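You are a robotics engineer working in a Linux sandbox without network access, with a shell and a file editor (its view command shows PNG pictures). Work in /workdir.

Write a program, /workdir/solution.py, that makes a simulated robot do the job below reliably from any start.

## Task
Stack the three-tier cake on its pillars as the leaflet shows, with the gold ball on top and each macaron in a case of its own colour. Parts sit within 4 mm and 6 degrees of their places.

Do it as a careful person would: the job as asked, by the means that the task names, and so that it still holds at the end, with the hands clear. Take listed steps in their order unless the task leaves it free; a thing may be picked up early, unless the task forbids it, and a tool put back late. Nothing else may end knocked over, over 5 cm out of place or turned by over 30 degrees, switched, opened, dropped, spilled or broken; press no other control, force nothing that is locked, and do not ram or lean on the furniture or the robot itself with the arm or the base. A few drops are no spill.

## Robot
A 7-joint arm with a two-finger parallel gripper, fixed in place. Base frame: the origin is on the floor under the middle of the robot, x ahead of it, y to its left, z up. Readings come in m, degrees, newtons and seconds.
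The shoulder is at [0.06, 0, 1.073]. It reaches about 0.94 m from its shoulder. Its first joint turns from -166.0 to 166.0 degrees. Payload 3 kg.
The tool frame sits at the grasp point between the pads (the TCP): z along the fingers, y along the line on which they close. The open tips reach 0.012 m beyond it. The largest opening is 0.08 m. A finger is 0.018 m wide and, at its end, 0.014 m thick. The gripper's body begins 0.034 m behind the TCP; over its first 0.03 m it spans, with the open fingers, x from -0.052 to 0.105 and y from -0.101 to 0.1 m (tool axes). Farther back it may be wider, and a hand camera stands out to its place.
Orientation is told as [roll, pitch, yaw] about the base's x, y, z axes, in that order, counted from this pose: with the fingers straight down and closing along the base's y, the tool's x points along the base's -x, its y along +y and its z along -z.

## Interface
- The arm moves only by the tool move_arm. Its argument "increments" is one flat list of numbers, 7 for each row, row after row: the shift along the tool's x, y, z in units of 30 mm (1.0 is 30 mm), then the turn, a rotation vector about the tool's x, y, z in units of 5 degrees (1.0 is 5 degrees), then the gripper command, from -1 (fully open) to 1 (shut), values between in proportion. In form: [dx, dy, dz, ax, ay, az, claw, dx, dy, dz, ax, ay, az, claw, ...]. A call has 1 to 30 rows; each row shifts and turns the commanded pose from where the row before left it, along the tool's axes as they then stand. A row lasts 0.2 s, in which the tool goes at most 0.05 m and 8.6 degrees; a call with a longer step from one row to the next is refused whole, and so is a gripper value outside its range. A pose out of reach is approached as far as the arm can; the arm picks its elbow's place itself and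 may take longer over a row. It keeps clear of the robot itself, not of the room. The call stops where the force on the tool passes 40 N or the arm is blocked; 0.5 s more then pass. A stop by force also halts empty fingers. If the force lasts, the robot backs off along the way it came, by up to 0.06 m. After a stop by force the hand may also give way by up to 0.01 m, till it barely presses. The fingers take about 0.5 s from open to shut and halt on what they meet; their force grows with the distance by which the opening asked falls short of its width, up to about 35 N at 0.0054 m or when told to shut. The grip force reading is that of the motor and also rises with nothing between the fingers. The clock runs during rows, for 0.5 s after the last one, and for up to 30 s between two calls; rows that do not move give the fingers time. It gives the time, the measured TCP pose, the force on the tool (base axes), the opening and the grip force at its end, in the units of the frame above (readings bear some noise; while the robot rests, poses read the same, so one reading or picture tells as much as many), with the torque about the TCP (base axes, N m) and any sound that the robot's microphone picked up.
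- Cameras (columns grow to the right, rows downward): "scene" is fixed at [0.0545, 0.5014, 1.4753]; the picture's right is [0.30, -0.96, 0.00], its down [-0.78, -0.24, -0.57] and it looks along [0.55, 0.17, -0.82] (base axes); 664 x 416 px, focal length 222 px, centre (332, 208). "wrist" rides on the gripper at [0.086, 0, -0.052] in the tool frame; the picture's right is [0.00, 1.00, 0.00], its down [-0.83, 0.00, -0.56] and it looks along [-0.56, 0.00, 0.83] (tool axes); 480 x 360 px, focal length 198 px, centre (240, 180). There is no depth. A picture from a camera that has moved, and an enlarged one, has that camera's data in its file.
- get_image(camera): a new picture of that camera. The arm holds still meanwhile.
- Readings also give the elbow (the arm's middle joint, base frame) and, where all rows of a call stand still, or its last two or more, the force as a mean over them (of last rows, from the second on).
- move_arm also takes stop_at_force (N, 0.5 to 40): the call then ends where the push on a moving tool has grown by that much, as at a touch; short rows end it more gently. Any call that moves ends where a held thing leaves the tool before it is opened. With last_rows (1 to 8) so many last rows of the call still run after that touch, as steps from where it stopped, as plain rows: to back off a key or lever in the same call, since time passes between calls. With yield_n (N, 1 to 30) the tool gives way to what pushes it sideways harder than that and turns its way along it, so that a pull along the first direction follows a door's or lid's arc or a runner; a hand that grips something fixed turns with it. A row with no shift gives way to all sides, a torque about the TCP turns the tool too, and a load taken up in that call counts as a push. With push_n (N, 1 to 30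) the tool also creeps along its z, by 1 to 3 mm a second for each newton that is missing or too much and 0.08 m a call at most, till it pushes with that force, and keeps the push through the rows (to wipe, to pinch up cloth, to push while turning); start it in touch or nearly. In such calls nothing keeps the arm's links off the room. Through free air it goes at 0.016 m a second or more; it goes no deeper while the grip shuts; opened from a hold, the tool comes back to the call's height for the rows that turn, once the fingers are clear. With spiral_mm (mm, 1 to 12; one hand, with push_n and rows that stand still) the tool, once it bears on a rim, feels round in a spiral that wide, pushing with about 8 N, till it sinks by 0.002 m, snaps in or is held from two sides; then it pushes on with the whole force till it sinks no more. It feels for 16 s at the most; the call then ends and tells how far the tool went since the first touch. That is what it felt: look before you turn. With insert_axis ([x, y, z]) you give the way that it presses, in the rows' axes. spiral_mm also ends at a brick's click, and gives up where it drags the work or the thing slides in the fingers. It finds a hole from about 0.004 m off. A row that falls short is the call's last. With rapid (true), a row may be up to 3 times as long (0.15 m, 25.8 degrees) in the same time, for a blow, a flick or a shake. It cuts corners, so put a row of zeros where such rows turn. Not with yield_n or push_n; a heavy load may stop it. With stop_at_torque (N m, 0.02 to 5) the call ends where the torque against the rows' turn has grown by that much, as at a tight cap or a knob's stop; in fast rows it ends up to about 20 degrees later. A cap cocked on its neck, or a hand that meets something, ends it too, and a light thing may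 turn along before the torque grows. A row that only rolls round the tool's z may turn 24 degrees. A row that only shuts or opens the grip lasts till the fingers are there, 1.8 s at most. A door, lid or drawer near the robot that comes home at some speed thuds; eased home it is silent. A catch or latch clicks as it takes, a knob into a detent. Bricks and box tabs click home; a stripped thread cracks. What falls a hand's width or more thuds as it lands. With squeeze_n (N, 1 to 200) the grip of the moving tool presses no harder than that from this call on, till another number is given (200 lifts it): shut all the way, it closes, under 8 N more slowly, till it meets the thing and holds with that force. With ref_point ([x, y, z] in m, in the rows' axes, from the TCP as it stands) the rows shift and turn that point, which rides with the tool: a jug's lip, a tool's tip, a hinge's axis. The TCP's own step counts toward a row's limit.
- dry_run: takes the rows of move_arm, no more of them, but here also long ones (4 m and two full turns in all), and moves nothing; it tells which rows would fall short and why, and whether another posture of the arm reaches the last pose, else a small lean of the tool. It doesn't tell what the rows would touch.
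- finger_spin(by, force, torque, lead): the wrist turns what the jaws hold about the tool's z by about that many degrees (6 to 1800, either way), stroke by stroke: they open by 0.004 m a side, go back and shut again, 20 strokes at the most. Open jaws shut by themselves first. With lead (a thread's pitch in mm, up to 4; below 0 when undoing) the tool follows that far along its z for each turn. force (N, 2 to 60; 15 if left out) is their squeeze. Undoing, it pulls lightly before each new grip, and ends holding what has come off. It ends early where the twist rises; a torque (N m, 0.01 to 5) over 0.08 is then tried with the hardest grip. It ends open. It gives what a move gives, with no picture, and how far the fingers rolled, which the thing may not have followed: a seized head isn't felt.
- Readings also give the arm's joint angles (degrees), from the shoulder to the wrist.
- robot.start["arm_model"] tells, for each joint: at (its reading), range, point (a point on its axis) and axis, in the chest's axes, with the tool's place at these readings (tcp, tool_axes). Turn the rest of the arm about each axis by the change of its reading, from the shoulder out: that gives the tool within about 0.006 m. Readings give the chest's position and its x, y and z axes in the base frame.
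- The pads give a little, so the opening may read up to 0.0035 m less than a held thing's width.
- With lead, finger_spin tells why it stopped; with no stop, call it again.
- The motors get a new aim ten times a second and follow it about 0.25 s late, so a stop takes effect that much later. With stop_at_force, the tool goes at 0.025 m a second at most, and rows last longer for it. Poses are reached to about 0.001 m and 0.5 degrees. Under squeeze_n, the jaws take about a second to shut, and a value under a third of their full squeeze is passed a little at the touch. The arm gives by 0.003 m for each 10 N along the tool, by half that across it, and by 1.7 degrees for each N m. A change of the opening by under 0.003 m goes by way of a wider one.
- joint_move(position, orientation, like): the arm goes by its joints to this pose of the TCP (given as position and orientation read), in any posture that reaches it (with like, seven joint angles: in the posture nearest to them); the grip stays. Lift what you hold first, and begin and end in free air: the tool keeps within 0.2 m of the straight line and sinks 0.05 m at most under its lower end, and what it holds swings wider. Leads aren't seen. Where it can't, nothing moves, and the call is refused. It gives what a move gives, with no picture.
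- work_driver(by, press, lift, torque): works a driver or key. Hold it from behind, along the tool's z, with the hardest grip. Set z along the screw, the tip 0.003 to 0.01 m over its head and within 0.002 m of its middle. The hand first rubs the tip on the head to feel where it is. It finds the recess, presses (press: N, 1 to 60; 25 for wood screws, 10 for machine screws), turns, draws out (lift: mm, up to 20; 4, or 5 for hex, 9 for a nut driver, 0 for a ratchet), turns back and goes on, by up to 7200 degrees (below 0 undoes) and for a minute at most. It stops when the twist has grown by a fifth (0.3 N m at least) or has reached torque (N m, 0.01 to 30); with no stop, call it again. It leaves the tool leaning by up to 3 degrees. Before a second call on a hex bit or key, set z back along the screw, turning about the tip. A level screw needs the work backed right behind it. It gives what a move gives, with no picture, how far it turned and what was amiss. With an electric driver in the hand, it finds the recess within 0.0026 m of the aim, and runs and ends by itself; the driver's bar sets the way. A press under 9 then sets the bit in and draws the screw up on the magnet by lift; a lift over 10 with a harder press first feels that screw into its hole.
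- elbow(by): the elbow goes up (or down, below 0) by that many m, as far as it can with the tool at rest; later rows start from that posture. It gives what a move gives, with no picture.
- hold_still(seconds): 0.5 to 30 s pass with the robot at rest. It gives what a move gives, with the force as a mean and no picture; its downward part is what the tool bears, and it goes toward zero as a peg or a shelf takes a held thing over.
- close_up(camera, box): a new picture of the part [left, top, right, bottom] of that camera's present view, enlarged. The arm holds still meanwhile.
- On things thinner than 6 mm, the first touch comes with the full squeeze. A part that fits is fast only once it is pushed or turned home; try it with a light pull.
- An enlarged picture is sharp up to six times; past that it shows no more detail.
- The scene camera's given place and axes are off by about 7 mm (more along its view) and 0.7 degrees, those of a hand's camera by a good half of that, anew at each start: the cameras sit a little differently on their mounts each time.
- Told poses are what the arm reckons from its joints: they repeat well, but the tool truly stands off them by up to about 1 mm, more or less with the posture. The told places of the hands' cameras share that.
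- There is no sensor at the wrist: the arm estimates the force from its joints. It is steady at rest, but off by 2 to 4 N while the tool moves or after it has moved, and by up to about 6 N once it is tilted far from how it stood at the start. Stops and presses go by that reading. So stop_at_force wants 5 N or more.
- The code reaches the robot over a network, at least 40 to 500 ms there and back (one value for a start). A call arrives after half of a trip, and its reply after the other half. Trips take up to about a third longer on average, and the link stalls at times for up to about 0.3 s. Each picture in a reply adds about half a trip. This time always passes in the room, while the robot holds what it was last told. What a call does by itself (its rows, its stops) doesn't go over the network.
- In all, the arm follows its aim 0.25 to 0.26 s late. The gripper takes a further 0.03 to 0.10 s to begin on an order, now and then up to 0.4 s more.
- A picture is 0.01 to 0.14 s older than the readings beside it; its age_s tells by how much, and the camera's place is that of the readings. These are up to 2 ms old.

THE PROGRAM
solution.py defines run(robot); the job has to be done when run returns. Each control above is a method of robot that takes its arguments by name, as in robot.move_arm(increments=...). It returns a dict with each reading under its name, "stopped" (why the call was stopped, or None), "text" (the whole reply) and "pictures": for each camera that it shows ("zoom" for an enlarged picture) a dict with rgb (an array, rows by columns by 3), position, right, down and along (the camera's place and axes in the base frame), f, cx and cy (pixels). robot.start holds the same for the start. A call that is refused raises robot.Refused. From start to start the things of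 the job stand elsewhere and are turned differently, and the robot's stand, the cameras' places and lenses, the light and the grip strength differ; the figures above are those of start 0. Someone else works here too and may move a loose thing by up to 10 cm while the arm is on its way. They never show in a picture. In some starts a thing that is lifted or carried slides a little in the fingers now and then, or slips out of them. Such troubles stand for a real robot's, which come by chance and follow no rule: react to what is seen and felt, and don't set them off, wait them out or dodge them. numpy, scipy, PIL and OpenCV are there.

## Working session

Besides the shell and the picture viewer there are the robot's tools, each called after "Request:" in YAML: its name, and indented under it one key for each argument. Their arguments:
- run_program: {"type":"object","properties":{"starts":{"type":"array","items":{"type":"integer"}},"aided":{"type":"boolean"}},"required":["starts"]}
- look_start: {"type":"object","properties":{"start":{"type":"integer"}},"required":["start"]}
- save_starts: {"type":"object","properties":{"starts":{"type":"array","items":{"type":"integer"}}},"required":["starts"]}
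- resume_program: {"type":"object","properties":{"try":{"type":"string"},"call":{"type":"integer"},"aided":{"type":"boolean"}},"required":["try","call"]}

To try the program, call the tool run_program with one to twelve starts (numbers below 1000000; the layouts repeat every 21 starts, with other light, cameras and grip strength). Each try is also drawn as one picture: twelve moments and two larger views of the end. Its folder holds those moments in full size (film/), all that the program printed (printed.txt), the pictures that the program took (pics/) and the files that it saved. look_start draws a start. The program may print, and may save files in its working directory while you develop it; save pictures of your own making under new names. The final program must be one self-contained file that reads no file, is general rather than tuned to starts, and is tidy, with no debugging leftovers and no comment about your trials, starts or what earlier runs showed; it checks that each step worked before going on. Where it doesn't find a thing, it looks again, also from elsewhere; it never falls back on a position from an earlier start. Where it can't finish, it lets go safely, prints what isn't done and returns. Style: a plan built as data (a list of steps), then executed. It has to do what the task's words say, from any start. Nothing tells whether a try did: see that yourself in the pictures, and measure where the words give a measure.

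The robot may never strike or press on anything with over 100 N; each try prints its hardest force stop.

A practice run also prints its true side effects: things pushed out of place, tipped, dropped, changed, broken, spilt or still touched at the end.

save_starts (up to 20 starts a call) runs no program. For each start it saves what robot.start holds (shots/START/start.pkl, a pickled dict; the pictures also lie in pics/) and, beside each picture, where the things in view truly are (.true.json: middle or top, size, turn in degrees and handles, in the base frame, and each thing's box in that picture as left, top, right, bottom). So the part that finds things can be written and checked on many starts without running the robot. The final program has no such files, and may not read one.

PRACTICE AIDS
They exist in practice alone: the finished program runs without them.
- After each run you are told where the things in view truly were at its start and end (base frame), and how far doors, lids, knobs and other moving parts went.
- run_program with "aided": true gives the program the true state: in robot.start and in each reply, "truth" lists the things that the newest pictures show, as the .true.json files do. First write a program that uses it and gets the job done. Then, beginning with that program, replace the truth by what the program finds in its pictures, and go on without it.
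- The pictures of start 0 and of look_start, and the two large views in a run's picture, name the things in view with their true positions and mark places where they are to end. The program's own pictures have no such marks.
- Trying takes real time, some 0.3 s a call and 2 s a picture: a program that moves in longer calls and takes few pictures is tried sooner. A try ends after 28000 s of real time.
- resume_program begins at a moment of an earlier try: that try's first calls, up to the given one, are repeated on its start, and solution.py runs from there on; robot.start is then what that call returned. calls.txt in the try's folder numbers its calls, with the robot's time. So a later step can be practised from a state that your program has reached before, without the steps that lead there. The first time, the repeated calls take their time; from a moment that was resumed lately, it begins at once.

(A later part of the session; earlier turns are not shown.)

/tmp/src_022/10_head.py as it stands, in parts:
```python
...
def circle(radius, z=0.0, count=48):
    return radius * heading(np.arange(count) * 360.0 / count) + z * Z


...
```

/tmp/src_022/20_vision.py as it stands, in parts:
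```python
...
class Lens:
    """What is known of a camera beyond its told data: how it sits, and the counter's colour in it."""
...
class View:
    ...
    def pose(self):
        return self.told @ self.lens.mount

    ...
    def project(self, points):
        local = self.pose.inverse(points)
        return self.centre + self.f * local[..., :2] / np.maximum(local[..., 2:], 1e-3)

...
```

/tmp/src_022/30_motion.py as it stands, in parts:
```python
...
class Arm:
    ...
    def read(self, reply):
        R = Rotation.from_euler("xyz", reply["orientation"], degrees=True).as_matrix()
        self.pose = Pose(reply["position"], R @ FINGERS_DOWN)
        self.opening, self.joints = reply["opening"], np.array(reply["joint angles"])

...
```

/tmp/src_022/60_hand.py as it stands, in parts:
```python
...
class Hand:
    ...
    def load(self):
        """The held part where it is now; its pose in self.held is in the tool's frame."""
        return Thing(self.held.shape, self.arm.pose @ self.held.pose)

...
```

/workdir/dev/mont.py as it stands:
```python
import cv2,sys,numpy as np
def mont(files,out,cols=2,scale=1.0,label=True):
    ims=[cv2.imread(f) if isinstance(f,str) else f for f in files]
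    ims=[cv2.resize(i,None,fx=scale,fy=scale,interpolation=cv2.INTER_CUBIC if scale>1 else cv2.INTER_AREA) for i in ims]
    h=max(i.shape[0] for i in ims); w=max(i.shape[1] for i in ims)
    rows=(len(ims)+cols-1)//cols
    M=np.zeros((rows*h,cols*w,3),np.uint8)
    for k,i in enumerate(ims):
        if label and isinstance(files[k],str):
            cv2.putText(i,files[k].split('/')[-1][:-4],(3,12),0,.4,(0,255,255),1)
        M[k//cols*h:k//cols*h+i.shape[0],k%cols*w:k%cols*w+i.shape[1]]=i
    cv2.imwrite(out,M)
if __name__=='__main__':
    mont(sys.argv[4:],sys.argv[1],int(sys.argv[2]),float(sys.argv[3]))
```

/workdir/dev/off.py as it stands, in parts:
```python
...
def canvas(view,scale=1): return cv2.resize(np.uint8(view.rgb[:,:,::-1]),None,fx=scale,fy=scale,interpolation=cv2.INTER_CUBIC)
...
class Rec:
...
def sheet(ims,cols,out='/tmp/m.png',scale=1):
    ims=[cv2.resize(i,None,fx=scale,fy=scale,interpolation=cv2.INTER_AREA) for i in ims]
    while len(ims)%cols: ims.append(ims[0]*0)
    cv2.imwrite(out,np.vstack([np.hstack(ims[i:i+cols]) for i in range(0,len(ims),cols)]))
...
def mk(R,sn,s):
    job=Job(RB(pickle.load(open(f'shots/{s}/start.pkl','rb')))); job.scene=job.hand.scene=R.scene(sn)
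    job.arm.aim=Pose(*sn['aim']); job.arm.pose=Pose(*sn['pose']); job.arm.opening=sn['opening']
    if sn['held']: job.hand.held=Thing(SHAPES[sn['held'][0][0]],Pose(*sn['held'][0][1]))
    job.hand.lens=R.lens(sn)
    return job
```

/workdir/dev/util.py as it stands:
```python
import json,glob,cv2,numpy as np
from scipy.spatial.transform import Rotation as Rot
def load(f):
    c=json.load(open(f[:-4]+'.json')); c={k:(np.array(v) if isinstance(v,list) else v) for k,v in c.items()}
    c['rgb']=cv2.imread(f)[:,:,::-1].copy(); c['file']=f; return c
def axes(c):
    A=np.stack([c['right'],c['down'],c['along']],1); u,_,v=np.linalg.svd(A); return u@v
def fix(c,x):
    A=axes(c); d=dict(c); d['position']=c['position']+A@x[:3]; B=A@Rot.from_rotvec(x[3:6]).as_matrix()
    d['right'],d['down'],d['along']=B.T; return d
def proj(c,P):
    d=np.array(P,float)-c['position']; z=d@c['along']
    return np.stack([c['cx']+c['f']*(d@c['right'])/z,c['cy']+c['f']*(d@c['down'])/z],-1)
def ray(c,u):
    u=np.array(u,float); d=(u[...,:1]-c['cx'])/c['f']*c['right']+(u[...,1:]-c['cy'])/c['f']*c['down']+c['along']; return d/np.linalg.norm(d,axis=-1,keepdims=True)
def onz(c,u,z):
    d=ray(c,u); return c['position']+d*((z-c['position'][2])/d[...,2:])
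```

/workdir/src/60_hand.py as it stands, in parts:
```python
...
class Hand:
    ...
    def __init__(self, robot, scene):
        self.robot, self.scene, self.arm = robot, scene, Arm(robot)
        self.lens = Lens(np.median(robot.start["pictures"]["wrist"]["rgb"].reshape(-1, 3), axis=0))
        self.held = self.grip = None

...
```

View /workdir/runs/022_start8/film.png

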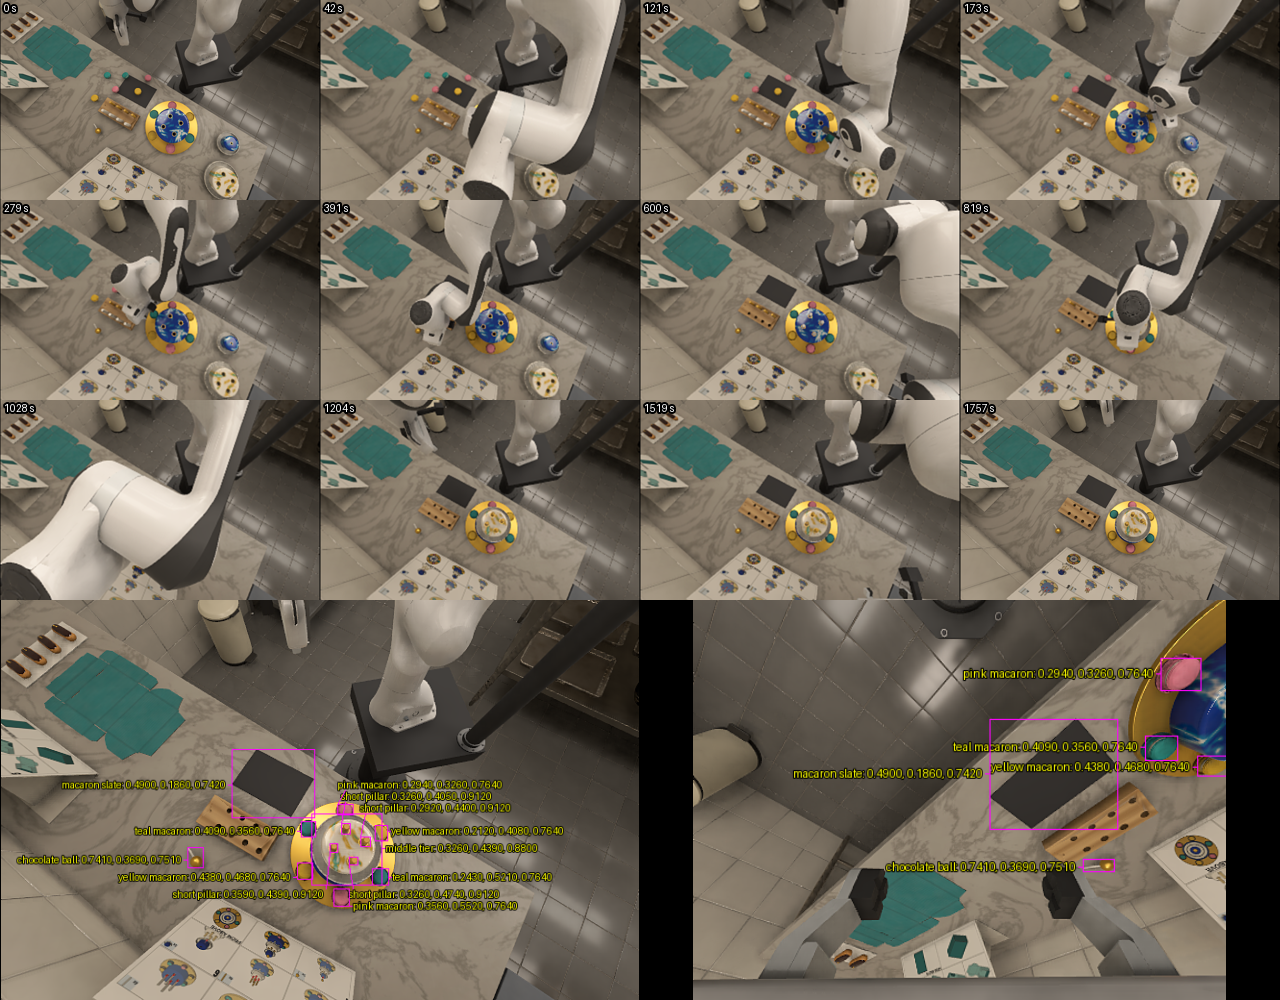

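```bash
cd /workdir; for s in 3 4; do awk '/slide (middle|top) tier to \[-(175|214)/{f=1} f' runs/022_start$s/log.txt | grep "dry:" | sed 's/.*(row [0-9]*: //; s/short by [^;]*;//' | cut -c1-110 | sort | uniq -c | sort -rn | head -4; done; sed -n '448,450p' runs/022_start3/calls.txt | cut -c1-300; echo; grep -v "dry:" runs/022_start27/log.txt | awk '/== middle tier onto/{f=1} f' | grep -v "choose_grips 0\|grasp TR\|slide TR" | cut -c1-150 | head -48; grep -v "dry:" runs/022_start7/log.txt | awk '/== yellow macaron into case 5 1/{f=1} f' | cut -c1-170 | head -20
```

```text
    307 joint 5, 6 at its end (1 is at the shoulder);  another posture of the arm reaches the last pose)
    109 joint 5, 6 at its end (1 is at the shoulder);  another posture of the a
     72 joint 5, 6 at its end (1 is at the shoulder);  another posture of t
     71 joint 5, 6 at its end (1 is at the shoulder);  another posture of the ar
    248 joint 5, 6 at its end (1 is at the shoulder);  another posture of the arm reaches the last pose)
    100 joint 5, 6 at its end (1 is at the shoulder); short by 0.018 m 
     94 joint 5, 6 at its end (1 is at the shoulder); short by 0.009 m 
     87 joint 5, 6 at its end (1 is at the shoulder); 
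448 673.2 s move_arm
449 673.6 s dry_run
450 673.9 s dry_run

[408 p106] == middle tier onto the long pillars 0
[412 p108] remeasure middle tier True [0.91, 0.91] err [-0.3  0.8 -0.3] tilt 0.2/0 dyaw 0.1 (0.2)
[412 p108] slides_to_edge 6 from [-267.5  265.4   -0.8] yaw 2 to [-162.5   46.5    0. ] yaw 10 grip -54 (0.5)
[416 p109] remeasure middle tier True [0.87, 0.89] err [-0.1  0.7  0.4] tilt 0.3/0 dyaw 0.0 (0.7)
[420 p110] reach_for TROUBLE Trouble it is no longer where it was
[420 p110] TROUBLE Trouble it is no longer where it was 
[423 p110] == middle tier onto the long pillars 1
[430 p113] remeasure middle tier True [0.92, 0.92] err [-0.6  0.4  0. ] tilt 0.2/0 dyaw -0.4 (0.2)
[430 p113] slides_to_edge 0 from [-255.   318.5   -0.6] yaw 2 to None (0.0)
[430 p113] slides_to_edge 33 from [-255.   318.5   -0.6] yaw 2 to [-345.    46.5    0. ] yaw 9 grip -122 (2.8)
[434 p115] remeasure top tier True [1.0, 1.0] err [-0.4  0.7 -0.3] tilt 0.4/0 dyaw -16.0 (0.1)
[434 p115] TROUBLE Trouble there is no room to slide the top tier 
[437 p115] == middle tier onto the long pillars 2
[441 p117] remeasure middle tier True [0.92, 0.92] err [-0.5  0.4 -0.1] tilt 0.2/0 dyaw -0.4 (0.3)
[441 p117] slides_to_edge 0 from [-255.   318.6   -0.7] yaw 2 to None (0.0)
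[441 p117] slides_to_edge 36 from [-255.   318.6   -0.7] yaw 2 to [-345.    46.5    0. ] yaw 9 grip -122 (2.6)
[445 p119] remeasure top tier True [1.0, 1.0] err [-0.5  1.  -0.3] tilt 0.4/0 dyaw -16.0 (0.1)
[445 p119] TROUBLE Trouble there is no room to slide the top tier 
[448 p119] == middle tier onto the long pillars 3
[452 p121] remeasure middle tier True [0.92, 0.92] err [-0.5  0.6  0. ] tilt 0.2/0 dyaw -0.4 (0.2)
[452 p121] slides_to_edge 0 from [-255.1  318.7   -0.6] yaw 2 to None (0.0)
[452 p121] slides_to_edge 33 from [-255.1  318.7   -0.6] yaw 2 to [-345.1   46.5    0. ] yaw 9 grip -122 (2.1)
[456 p123] remeasure top tier True [1.0, 1.0] err [-0.5  0.8 -0.2] tilt 0.4/0 dyaw -16.0 (0.1)
[460 p124] remeasure top tier True [0.98, 0.89] err [-0.6  0.8 -0.2] tilt 0.4/0 dyaw -16.0 (0.2)
[465 p125]    stopped: stopped in row 11: the force on the tool changed by as much as was asked; the commanded pose now lies on the r [-2.4, 0.2, 0.5]
[465 p125] reach_for TROUBLE Trouble the fingers met something on the way
[465 p125] TROUBLE Trouble the fingers met something on the way 
[468 p125] == middle tier onto the long pillars 4
[472 p127] remeasure middle tier True [0.92, 0.92] err [-0.5  0.6  0.3] tilt 0.2/0 dyaw -0.4 (0.2)
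[472 p127] slides_to_edge 0 from [-255.1  318.7   -0.3] yaw 2 to None (0.0)
[472 p127] slides_to_edge 33 from [-255.1  318.7   -0.3] yaw 2 to [-345.1   46.5    0. ] yaw 9 grip -122 (1.7)
[476 p129] remeasure top tier True [1.0, 1.0] err [-0.7  0.9 -0.4] tilt 0.4/0 dyaw -16.0 (0.1)
[476 p129] TROUBLE Trouble there is no room to slide the top tier 
[479 p129] == middle tier onto the long pillars 5
[483 p131] remeasure middle tier True [0.92, 0.92] err [-0.5  0.7  0.3] tilt 0.2/0 dyaw -0.4 (0.2)
[483 p131] slides_to_edge 0 from [-255.1  318.8   -0.3] yaw 2 to None (0.0)
[483 p131] slides_to_edge 33 from [-255.1  318.8   -0.3] yaw 2 to [-345.1   46.5    0. ] yaw 9 grip -122 (1.7)
[487 p133] remeasure top tier True [1.0, 1.0] err [-0.7  1.1 -0.2] tilt 0.4/0 dyaw -16.0 (0.2)
[491 p134] remeasure top tier True [0.98, 0.89] err [-0.7  1.1 -0.1] tilt 0.3/0 dyaw -16.0 (0.3)
[496 p135]    stopped: stopped in row 10: the force on the tool changed by as much as was asked; the commanded pose now lies on the r [-2.7, -0.4, -1.
[496 p135] reach_for TROUBLE Trouble the fingers met something on the way
[496 p135] TROUBLE Trouble the fingers met something on the way 
[499 p135] == middle tier onto the long pillars 6
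[503 p137] remeasure middle tier True [0.91, 0.91] err [-0.3  0.6  0.1] tilt 0.2/0 dyaw -0.4 (0.3)
[503 p137] slides_to_edge 0 from [-255.   318.8   -0.5] yaw 2 to None (0.0)
[503 p137] slides_to_edge 36 from [-255.   318.8   -0.5] yaw 2 to [-345.    46.5    0. ] yaw 9 grip -122 (3.1)
[507 p139] remeasure top tier True [1.0, 1.0] err [-0.3  0.9 -0.3] tilt 0.4/0 dyaw -16.0 (0.1)
[507 p139] TROUBLE Trouble there is no room to slide the top tier 
[198 p53] == yellow macaron into case 5 1
[205 p56] remeasure yellow macaron True [1.0, 1.0] err [0.5 0.3 1.4] tilt 0.6/0 (0.1)
[205 p56] choose_grips 6 [713.3  -1.3 762.3] r 0.65 q [   0.  -17.   28. -105.] lean 9 (0.1)
[209 p57] remeasure yellow macaron True [1.0, 1.0] err [0.6 0.5 1. ] tilt 1.2/0 (0.1)
[216 p58] measure_held [1.0, 1.0] open 40.0 g12.5 in hand [-0.7  0.1  8.5] axis [10.7 -1.1] err [0.4 0.2 1.2] tilt 0.4/0 (0.2)
[218 p58]    stopped: stopped in row 16: the held thing left the tool; the commanded pose is now the measured one [-2.9, 2.3, 0.6]
[218 p58] travel TROUBLE Slipped it slipped from the fingers
[218 p58] TROUBLE Slipped it slipped from the fingers 
[221 p58] == yellow macaron into case 5 2
[234 p63] remeasure yellow macaron False [0.79, 0.77] err [ 3.6  2.1 -6.7] tilt 3.7/90 (0.2)
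[240 p65] examine yellow macaron True 1.0 at [254.5 243.4  20. ] err [ 0.2  0.5 -0.3] tilt 89.7/90 (3.9)
[240 p65] choose_grips 0  (0.1)
[240 p65] choose_grips 0  (0.4)
[240 p65] travel TROUBLE NoWay there is no clear way to the next pose
[240 p65] reach_for TROUBLE NoWay there is no clear way to the next pose
[240 p65] grasp TROUBLE NoWay there is no clear way to the next pose
[240 p65] TROUBLE NoWay there is no clear way to the next pose 
[243 p65] == yellow macaron into case 5 3
[247 p67] remeasure yellow macaron True [1.0, 1.0] err [-0.2  0.2  0.9] tilt 89.2/90 (0.1)
[247 p67] choose_grips 0  (0.1)
```

```bash
cd /workdir; cat > /tmp/v.py <<'E'
exec(open('/workdir/dev/off.py').read())
ims=[]
R=Rec('runs/022_start7')
for n in (-4,-3,-2,-1): ims.append(cv2.imread(R.files[n]))
R=Rec('runs/022_start27')
for n in (110,112,124,125): ims.append(cv2.imread(R.files[n]))
sheet(ims,4,scale=.7)
E
python3 /tmp/v.py
```

```text
(no output)
```

View /tmp/m.png

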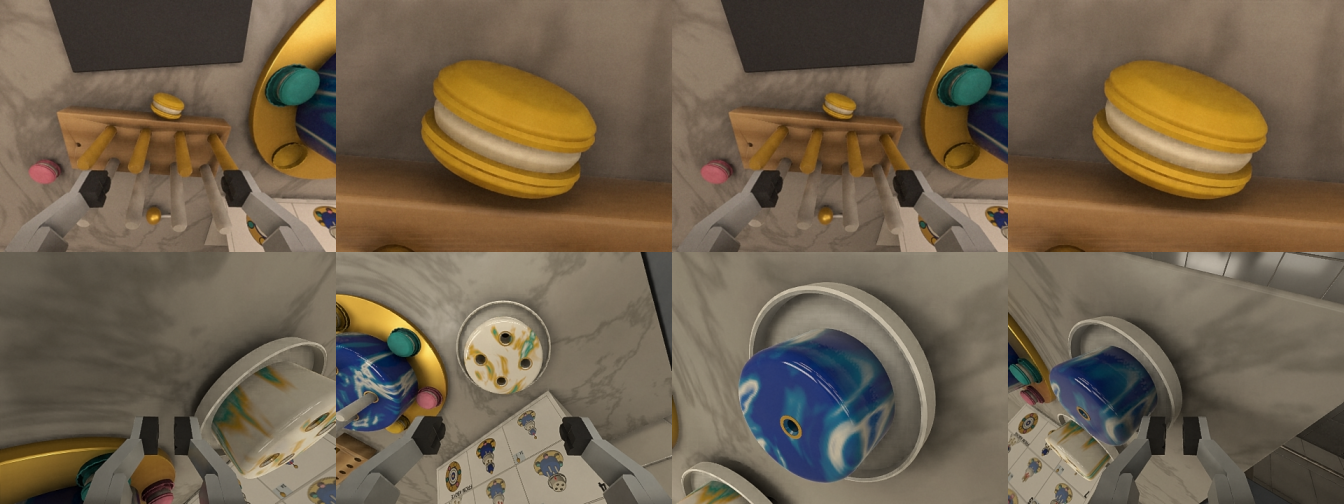

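```bash
cd /workdir; cat > /tmp/v.py <<'E'
exec(open('/workdir/dev/off.py').read())
ims=[]
for s in (0,5,3,8):
    st=pickle.load(open(f'shots/{s}/start.pkl','rb')); v=View(st['pictures']['scene'],Lens(np.ones(3))); im=canvas(v,2)
    for x in np.arange(-.3,.31,.1):
        for y in np.arange(-.3,.31,.1):
            u=(v.project(np.array([x,y,.74]))+.5)*2; cv2.circle(im,tuple(np.int32(u)),2,(0,255,0) if abs(x)+abs(y)>.01 else (0,0,255),-1)
            if abs(y-.3)<.01 or abs(x-.3)<.01: cv2.putText(im,f'{x:.1f},{y:.1f}',tuple(np.int32(u)),0,.35,(0,255,255))
    u=np.int32((v.project(np.array([0,0.1,.74]))+.5)*2); im=cv2.copyMakeBorder(im,200,200,300,300,0)
    ims.append(im[u[1]:u[1]+400,u[0]:u[0]+600]); print(s,v.pose.p*1e3)
sheet(ims,2)
E
python3 /tmp/v.py; sed -n '/^HAND_SKIN/,$p' src/15_solids.py; grep -n "def hand_axes" -A5 src/10_head.py; grep -n "^FINGER_PROFILE" -A2 src/*.py; cat dev/x_elbow.py | head -30
```

```text
0 [  54.  501. 1475.]
5 [ 403. -494. 1477.]
3 [ 400. -642. 1320.]
8 [ 400.  498. 1474.]
HAND_SKIN = np.vstack([
    box_skin((-0.019, 0.019), (-0.1, 0.1), (-0.046, -0.034), 0.0125),
    box_skin((-0.031, 0.031), (-0.103, 0.103), (-0.12, -0.075), 0.035),
    box_skin((-0.024, 0.024), (-0.102, 0.102), (-0.075, -0.06), 0.03),
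    box_skin((-0.053, -0.028), (-0.016, 0.016), (-0.085, -0.044), 0.016),
    box_skin((0.072, 0.11), (-0.016, 0.016), (-0.083, -0.046), 0.019),
    box_skin((0.03, 0.072), (-0.006, 0.006), (-0.095, -0.07), 0.02),
    box_skin((-0.045, 0.045), (-0.1, 0.1), (-0.17, -0.12), 0.05),
])
FINGER_PROFILE = [(0.012, 0.0, 0.014), (0.003, 0.0, 0.014), (-0.006, 0.0, 0.014),
                  (-0.015, 0.011, 0.021), (-0.024, 0.01, 0.026), (-0.034, 0.01, 0.026)]


def finger_skin(opening):
    return np.array([(x, side * (opening / 2 + y), z) for z, inner, outer in FINGER_PROFILE
                     for y in (inner, outer) for x in (-0.009, 0.0, 0.009) for side in (-1, 1)])


def finger_solids(pose, opening):
    return [Block(pose @ spin(side), (-0.009, opening / 2, -0.034), (0.009, opening / 2 + 0.02, FINGER_TIP))
            for side in (0, 180)]
89:def hand_axes(yaw, pitch=0.0):
90-    """Fingers down and turned by yaw; a positive pitch raises the camera's side."""
91-    return turn(Z, yaw) @ FINGERS_DOWN @ turn(Y, pitch)
92-
93-
94-class Pose:
src/15_solids.py:66:FINGER_PROFILE = [(0.012, 0.0, 0.014), (0.003, 0.0, 0.014), (-0.006, 0.0, 0.014),
src/15_solids.py-67-                  (-0.015, 0.011, 0.021), (-0.024, 0.01, 0.026), (-0.034, 0.01, 0.026)]
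src/15_solids.py-68-

def _run(robot):
    arm=Arm(robot)
    def show(tag,r):
        P=Postures([arm.pose]); e=np.array(r['elbow'])
        _log(tag,'t',r['time_s'],'q',np.array(r['joint angles']).round(),'model',P.angles[0].round(),'elbow',(e*1e3).round(),'stop',r['stopped'])
    def P(r,az,z,yaw,pitch): return Pose(flat(SHOULDER)+r*heading(az)+z*Z,hand_axes(az+yaw,pitch))
    goals=[P(.5,60,1.1,0,0),P(.6,20,1.05,170,0),P(.7,30,1.0,-90,0),P(.6,90,1.05,120,25),P(.6,10,1.0,180,40),P(.75,20,.95,90,-20),P(.55,50,1.1,0,-30),P(.55,10,.95,60,30)]
    for fix in (False,True):
        for g in goals:
            path=line(arm.aim,g)
            if not arm.can_follow(path): _log('cannot'); continue
            h=len(path)//2
            arm.follow(path[:h]); show('half',_S['last'])
            arm.follow(path[h:]); show('goal',_S['last'])
            if fix:
                try:
                    r=robot.elbow(by=0.3); p0=arm.pose; arm.read(r); show('  elbow',r); _log('   tool moved',p0.gap(arm.pose),'aim gap',arm.aim.gap(arm.pose),r['text'][:150].replace('\n','|') if g is goals[0] else '')
                    arm.follow([arm.aim],rest=2); _log('   after rest',arm.aim.gap(arm.pose))
                except robot.Refused as e: _log('refused',e)Traceback (most recent call last):
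  File "/tmp/v.py", line 11, in <module>
    sheet(ims,2)
    ~~~~~^^^^^^^
  File "<string>", line 51, in sheet
    return _nx.concatenate(arrs, 1, dtype=dtype, casting=casting)
           ~~~~~~~~~~~~~~~^^^^^^^^^^^^^^^^^^^^^^^^^^^^^^^^^^^^^^^
ValueError: all the input array dimensions except for the concatenation axis must match exactly, but along dimension 0, the array at index 0 has size 322 and the array at index 1 has size 400
```

View /tmp/m.png

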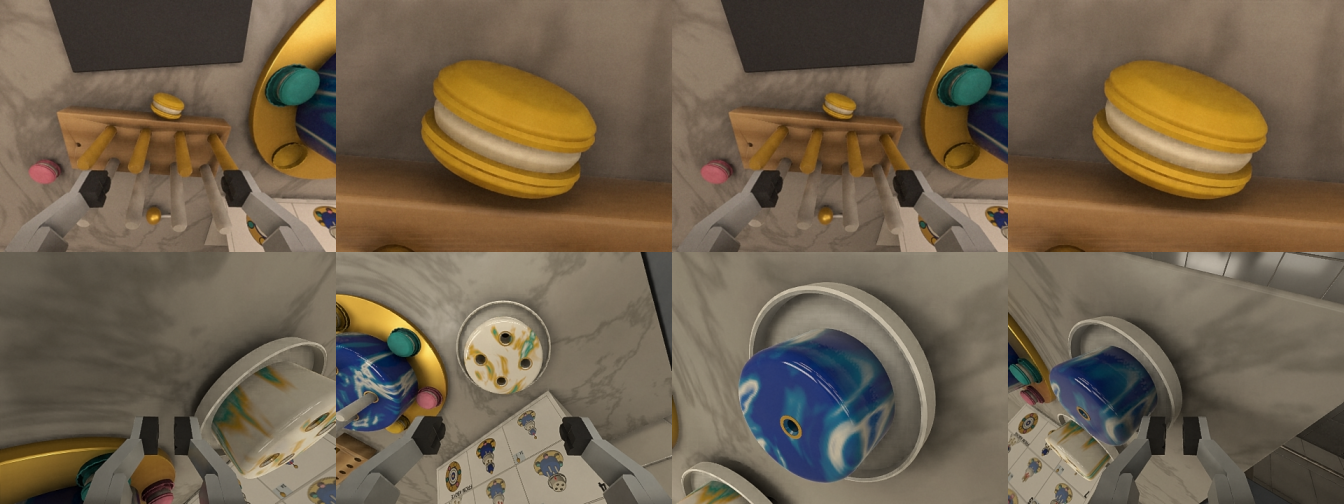

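```bash
cd /workdir; cat > /tmp/v.py <<'E'
exec(open('/workdir/dev/off.py').read())
ims=[]
for s in (0,8):
    st=pickle.load(open(f'shots/{s}/start.pkl','rb')); v=View(st['pictures']['scene'],Lens(np.ones(3))); im=canvas(v,3)
    for x in np.arange(-.3,.31,.1):
        for y in np.arange(-.3,.31,.1):
            u=(v.project(np.array([x,y,.74]))+.5)*3; cv2.circle(im,tuple(np.int32(u)),2,(0,255,0) if abs(x)+abs(y)>.01 else (0,0,255),-1)
            if abs(y-.3)<.01 or abs(x-.3)<.01: cv2.putText(im,f'{x:.1f},{y:.1f}',tuple(np.int32(u)),0,.35,(0,255,255))
    u=np.int32((v.project(np.array([0,0.1,.74]))+.5)*3); im=cv2.copyMakeBorder(im,900,900,900,900,0)
    ims.append(im[u[1]+650:u[1]+1150,u[0]+600:u[0]+1200])
sheet(ims,2)
E
python3 /tmp/v.py
```

```text
(no output)
```

View /tmp/m.png

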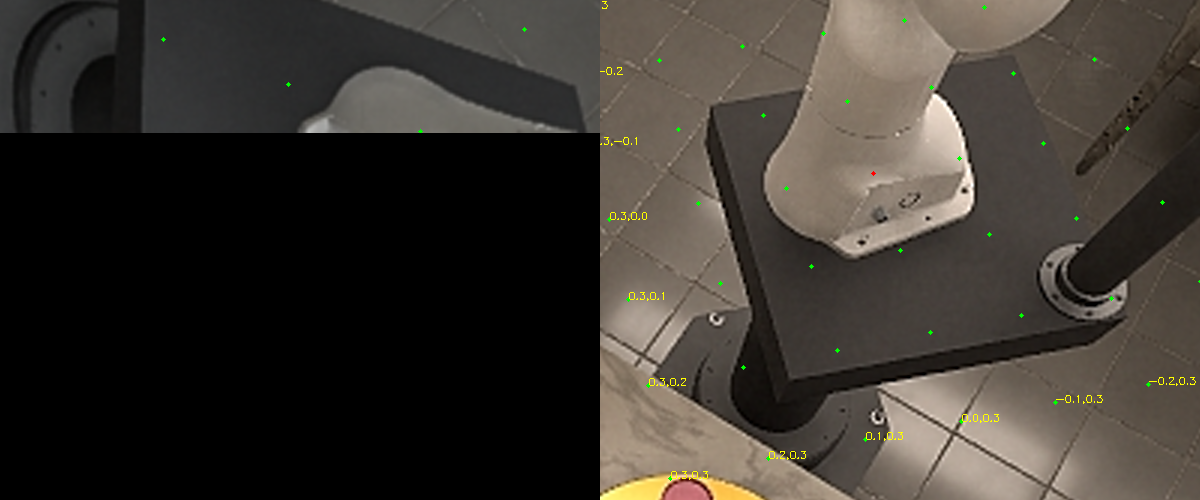

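```bash
cd /workdir; wc src/*.py; ls dev runs | head -100; cat src/10_head*.py
```

```text
   176    563   4745 src/10_head.py
    77    404   3563 src/15_solids.py
   289   1652  14457 src/20_vision.py
   330   2145  16583 src/25_models.py
   171   1013   8820 src/30_motion.py
   270   1901  15234 src/40_find.py
   155   1088   9443 src/50_scene.py
   145    976   8918 src/60_hand.py
   495   2804  27070 src/70_job.py
  2108  12546 108833 total
dev:
ba.py
balldata.py
base.py
build.sh
cals.pkl
collect.py
dims.py
dims2.py
droppose.pkl
drops.py
ed.py
mont.py
off.py
sidedata.py
stats.py
t_brink.py
t_cal.py
t_grips.py
t_held.py
t_plan.py
t_stray.py
trailer.py
util.py
v_stray.py
x_cam.py
x_drop.py
x_elbow.py

runs:
002_start3
003_start3
004_start0
005_start0
006_start0
006_start3
007_start3
008_start0
009_start0
009_start1
009_start2
009_start3
009_start4
009_start5
009_start6
009_start7
009_start8
009_start9
010_start3
011_start0
011_start5
012_start0
012_start1
012_start2
012_start3
012_start4
012_start5
012_start6
012_start7
012_start8
012_start9
013_start0
013_start3
013_start5
014_start3
014_start5
015_start0
015_start1
015_start3
015_start5
015_start7
015_start8
016_start1
016_start7
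017_start0
017_start1
017_start3
017_start4
017_start7
017_start9
018_start0
019_start21
019_start22
019_start23
019_start24
019_start26
019_start27
019_start29
019_start30
020_start23
021_start0
021_start1
021_start23
021_start27
021_start3
021_start4
021_start5
021_start8
022_start0
022_start1
"""Stacks the three-tier cake in the leaflet's order.

The hand camera is calibrated on the bottom tier's sockets, every part is measured just before it is
gripped and again in the hand, and every placing is felt home and then checked in a picture.
Lengths are in metres, angles in degrees, and a part's origin is the middle of its underside.
"""
import itertools
from contextlib import suppress
from dataclasses import dataclass, replace
from functools import cached_property

import cv2
import numpy as np
from scipy.ndimage import gaussian_filter1d
from scipy.optimize import least_squares
from scipy.spatial.transform import Rotation

X, Y, Z = np.eye(3)

USUAL_COUNTER_HEIGHT = 0.74
SHOULDER = np.array([0.06, 0.0, 1.073])
FINGER_TIP, FULL_OPENING, CEILING = 0.012, 0.08, 1.13


class Trouble(Exception):
    """An attempt at a step has failed."""


class NoWay(Trouble):
    """The arm can't get to a pose."""


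class Lost(Trouble):
    """A part isn't in sight anywhere on the counter."""


class Slipped(Trouble):
    """The held part has left the fingers."""


# ---------------------------------------------------------------------------------------- geometry

def unit(v):
    return v / np.maximum(np.linalg.norm(v, axis=-1, keepdims=True), 1e-12)


def flat(v):
    return np.asarray(v) * [1.0, 1.0, 0.0]


def heading(angle):
    a = np.radians(angle)
    return np.stack([np.cos(a), np.sin(a), np.zeros_like(a)], axis=-1)


def bearing(v):
    return np.degrees(np.arctan2(v[..., 1], v[..., 0]))


def wrap(angle, period=360.0):
    return (angle + period / 2) % period - period / 2


def turn(axis, angle=1.0):
    return Rotation.from_rotvec(np.radians(angle) * np.asarray(axis, float)).as_matrix()


def turn_vector(R):
    return np.degrees(Rotation.from_matrix(R).as_rotvec())


def angle_between(a, b):
    return float(np.degrees(np.arccos(np.clip(unit(a) @ unit(b), -1.0, 1.0))))


def swing(a, b):
    """The smallest rotation that takes direction a to direction b."""
    return turn(unit(np.cross(a, b)), angle_between(a, b))


def pointing(axis):
    """Axes with z along a direction and y level."""
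    return turn(Z, bearing(axis)) @ turn(Y, angle_between(axis, Z))


FINGERS_DOWN = np.diag([-1.0, 1.0, -1.0])


def hand_axes(yaw, pitch=0.0):
    """Fingers down and turned by yaw; a positive pitch raises the camera's side."""
    return turn(Z, yaw) @ FINGERS_DOWN @ turn(Y, pitch)


class Pose:
    def __init__(self, p=(0.0, 0.0, 0.0), R=np.eye(3)):
        self.p, self.R = np.array(p, float), np.array(R, float)

    def __matmul__(self, other):
        return Pose(self.p + self.R @ other.p, self.R @ other.R)

    def __call__(self, points):
        return np.asarray(points) @ self.R.T + self.p

    @property
    def inverse(self):
        return Pose(-self.R.T @ self.p, self.R.T)

    @property
    def axis(self):
        return self.R[:, 2]

    @property
    def yaw(self):
        return float(bearing(swing(self.axis, Z) @ self.R[:, 0]))

    @property
    def lean(self):
        return angle_between(self.axis, Z)

    @property
    def unspun(self):
        """The same axis, with y level."""
        return Pose(self.p, pointing(self.axis))

    def shifted(self, shift):
        return Pose(self.p + shift, self.R)

    def turned(self, R, pivot):
        return Pose(pivot + R @ (self.p - pivot), R @ self.R)

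    def toward(self, other, share):
        return Pose(self.p + share * (other.p - self.p), self.R @ turn(turn_vector(self.R.T @ other.R), share))

    def gap(self, other):
        """Distance and angle to another pose."""
        return float(np.linalg.norm(other.p - self.p)), float(np.linalg.norm(turn_vector(self.R.T @ other.R)))


def upright(p, yaw=0.0):
    return Pose(p, turn(Z, yaw))


def spin(yaw):
    return upright(np.zeros(3), yaw)


def circle(radius, z=0.0, count=48):
    return radius * heading(np.arange(count) * 360.0 / count) + z * Z


def span(reach, step):
    return np.arange(-np.floor(reach / step), np.floor(reach / step) + 1) * step


def directions(count):
    """Directions spread evenly over the sphere, from straight up to straight down."""
    z = np.linspace(1, -1, count)[:, None]
    return np.sqrt(1 - z ** 2) * heading(137.508 * np.arange(count)) + z * Z


def apart(a, b):
    return float(np.linalg.norm(flat(a - b)))


def cheapest(costs, count):
    """The numbers of the lowest costs that are finite."""
    return [k for k in np.argsort(costs)[:count] if np.isfinite(costs[k])]


CAMERA = Pose([0.086, 0.0, -0.052], np.array([[0, 1, 0], [-0.8274, 0, -0.5616], [-0.5616, 0, 0.8274]]).T)


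def camera_at(position, axes):
    """The tool pose that puts the hand camera at a position."""
    return Pose(position - axes @ CAMERA.p, axes)
```

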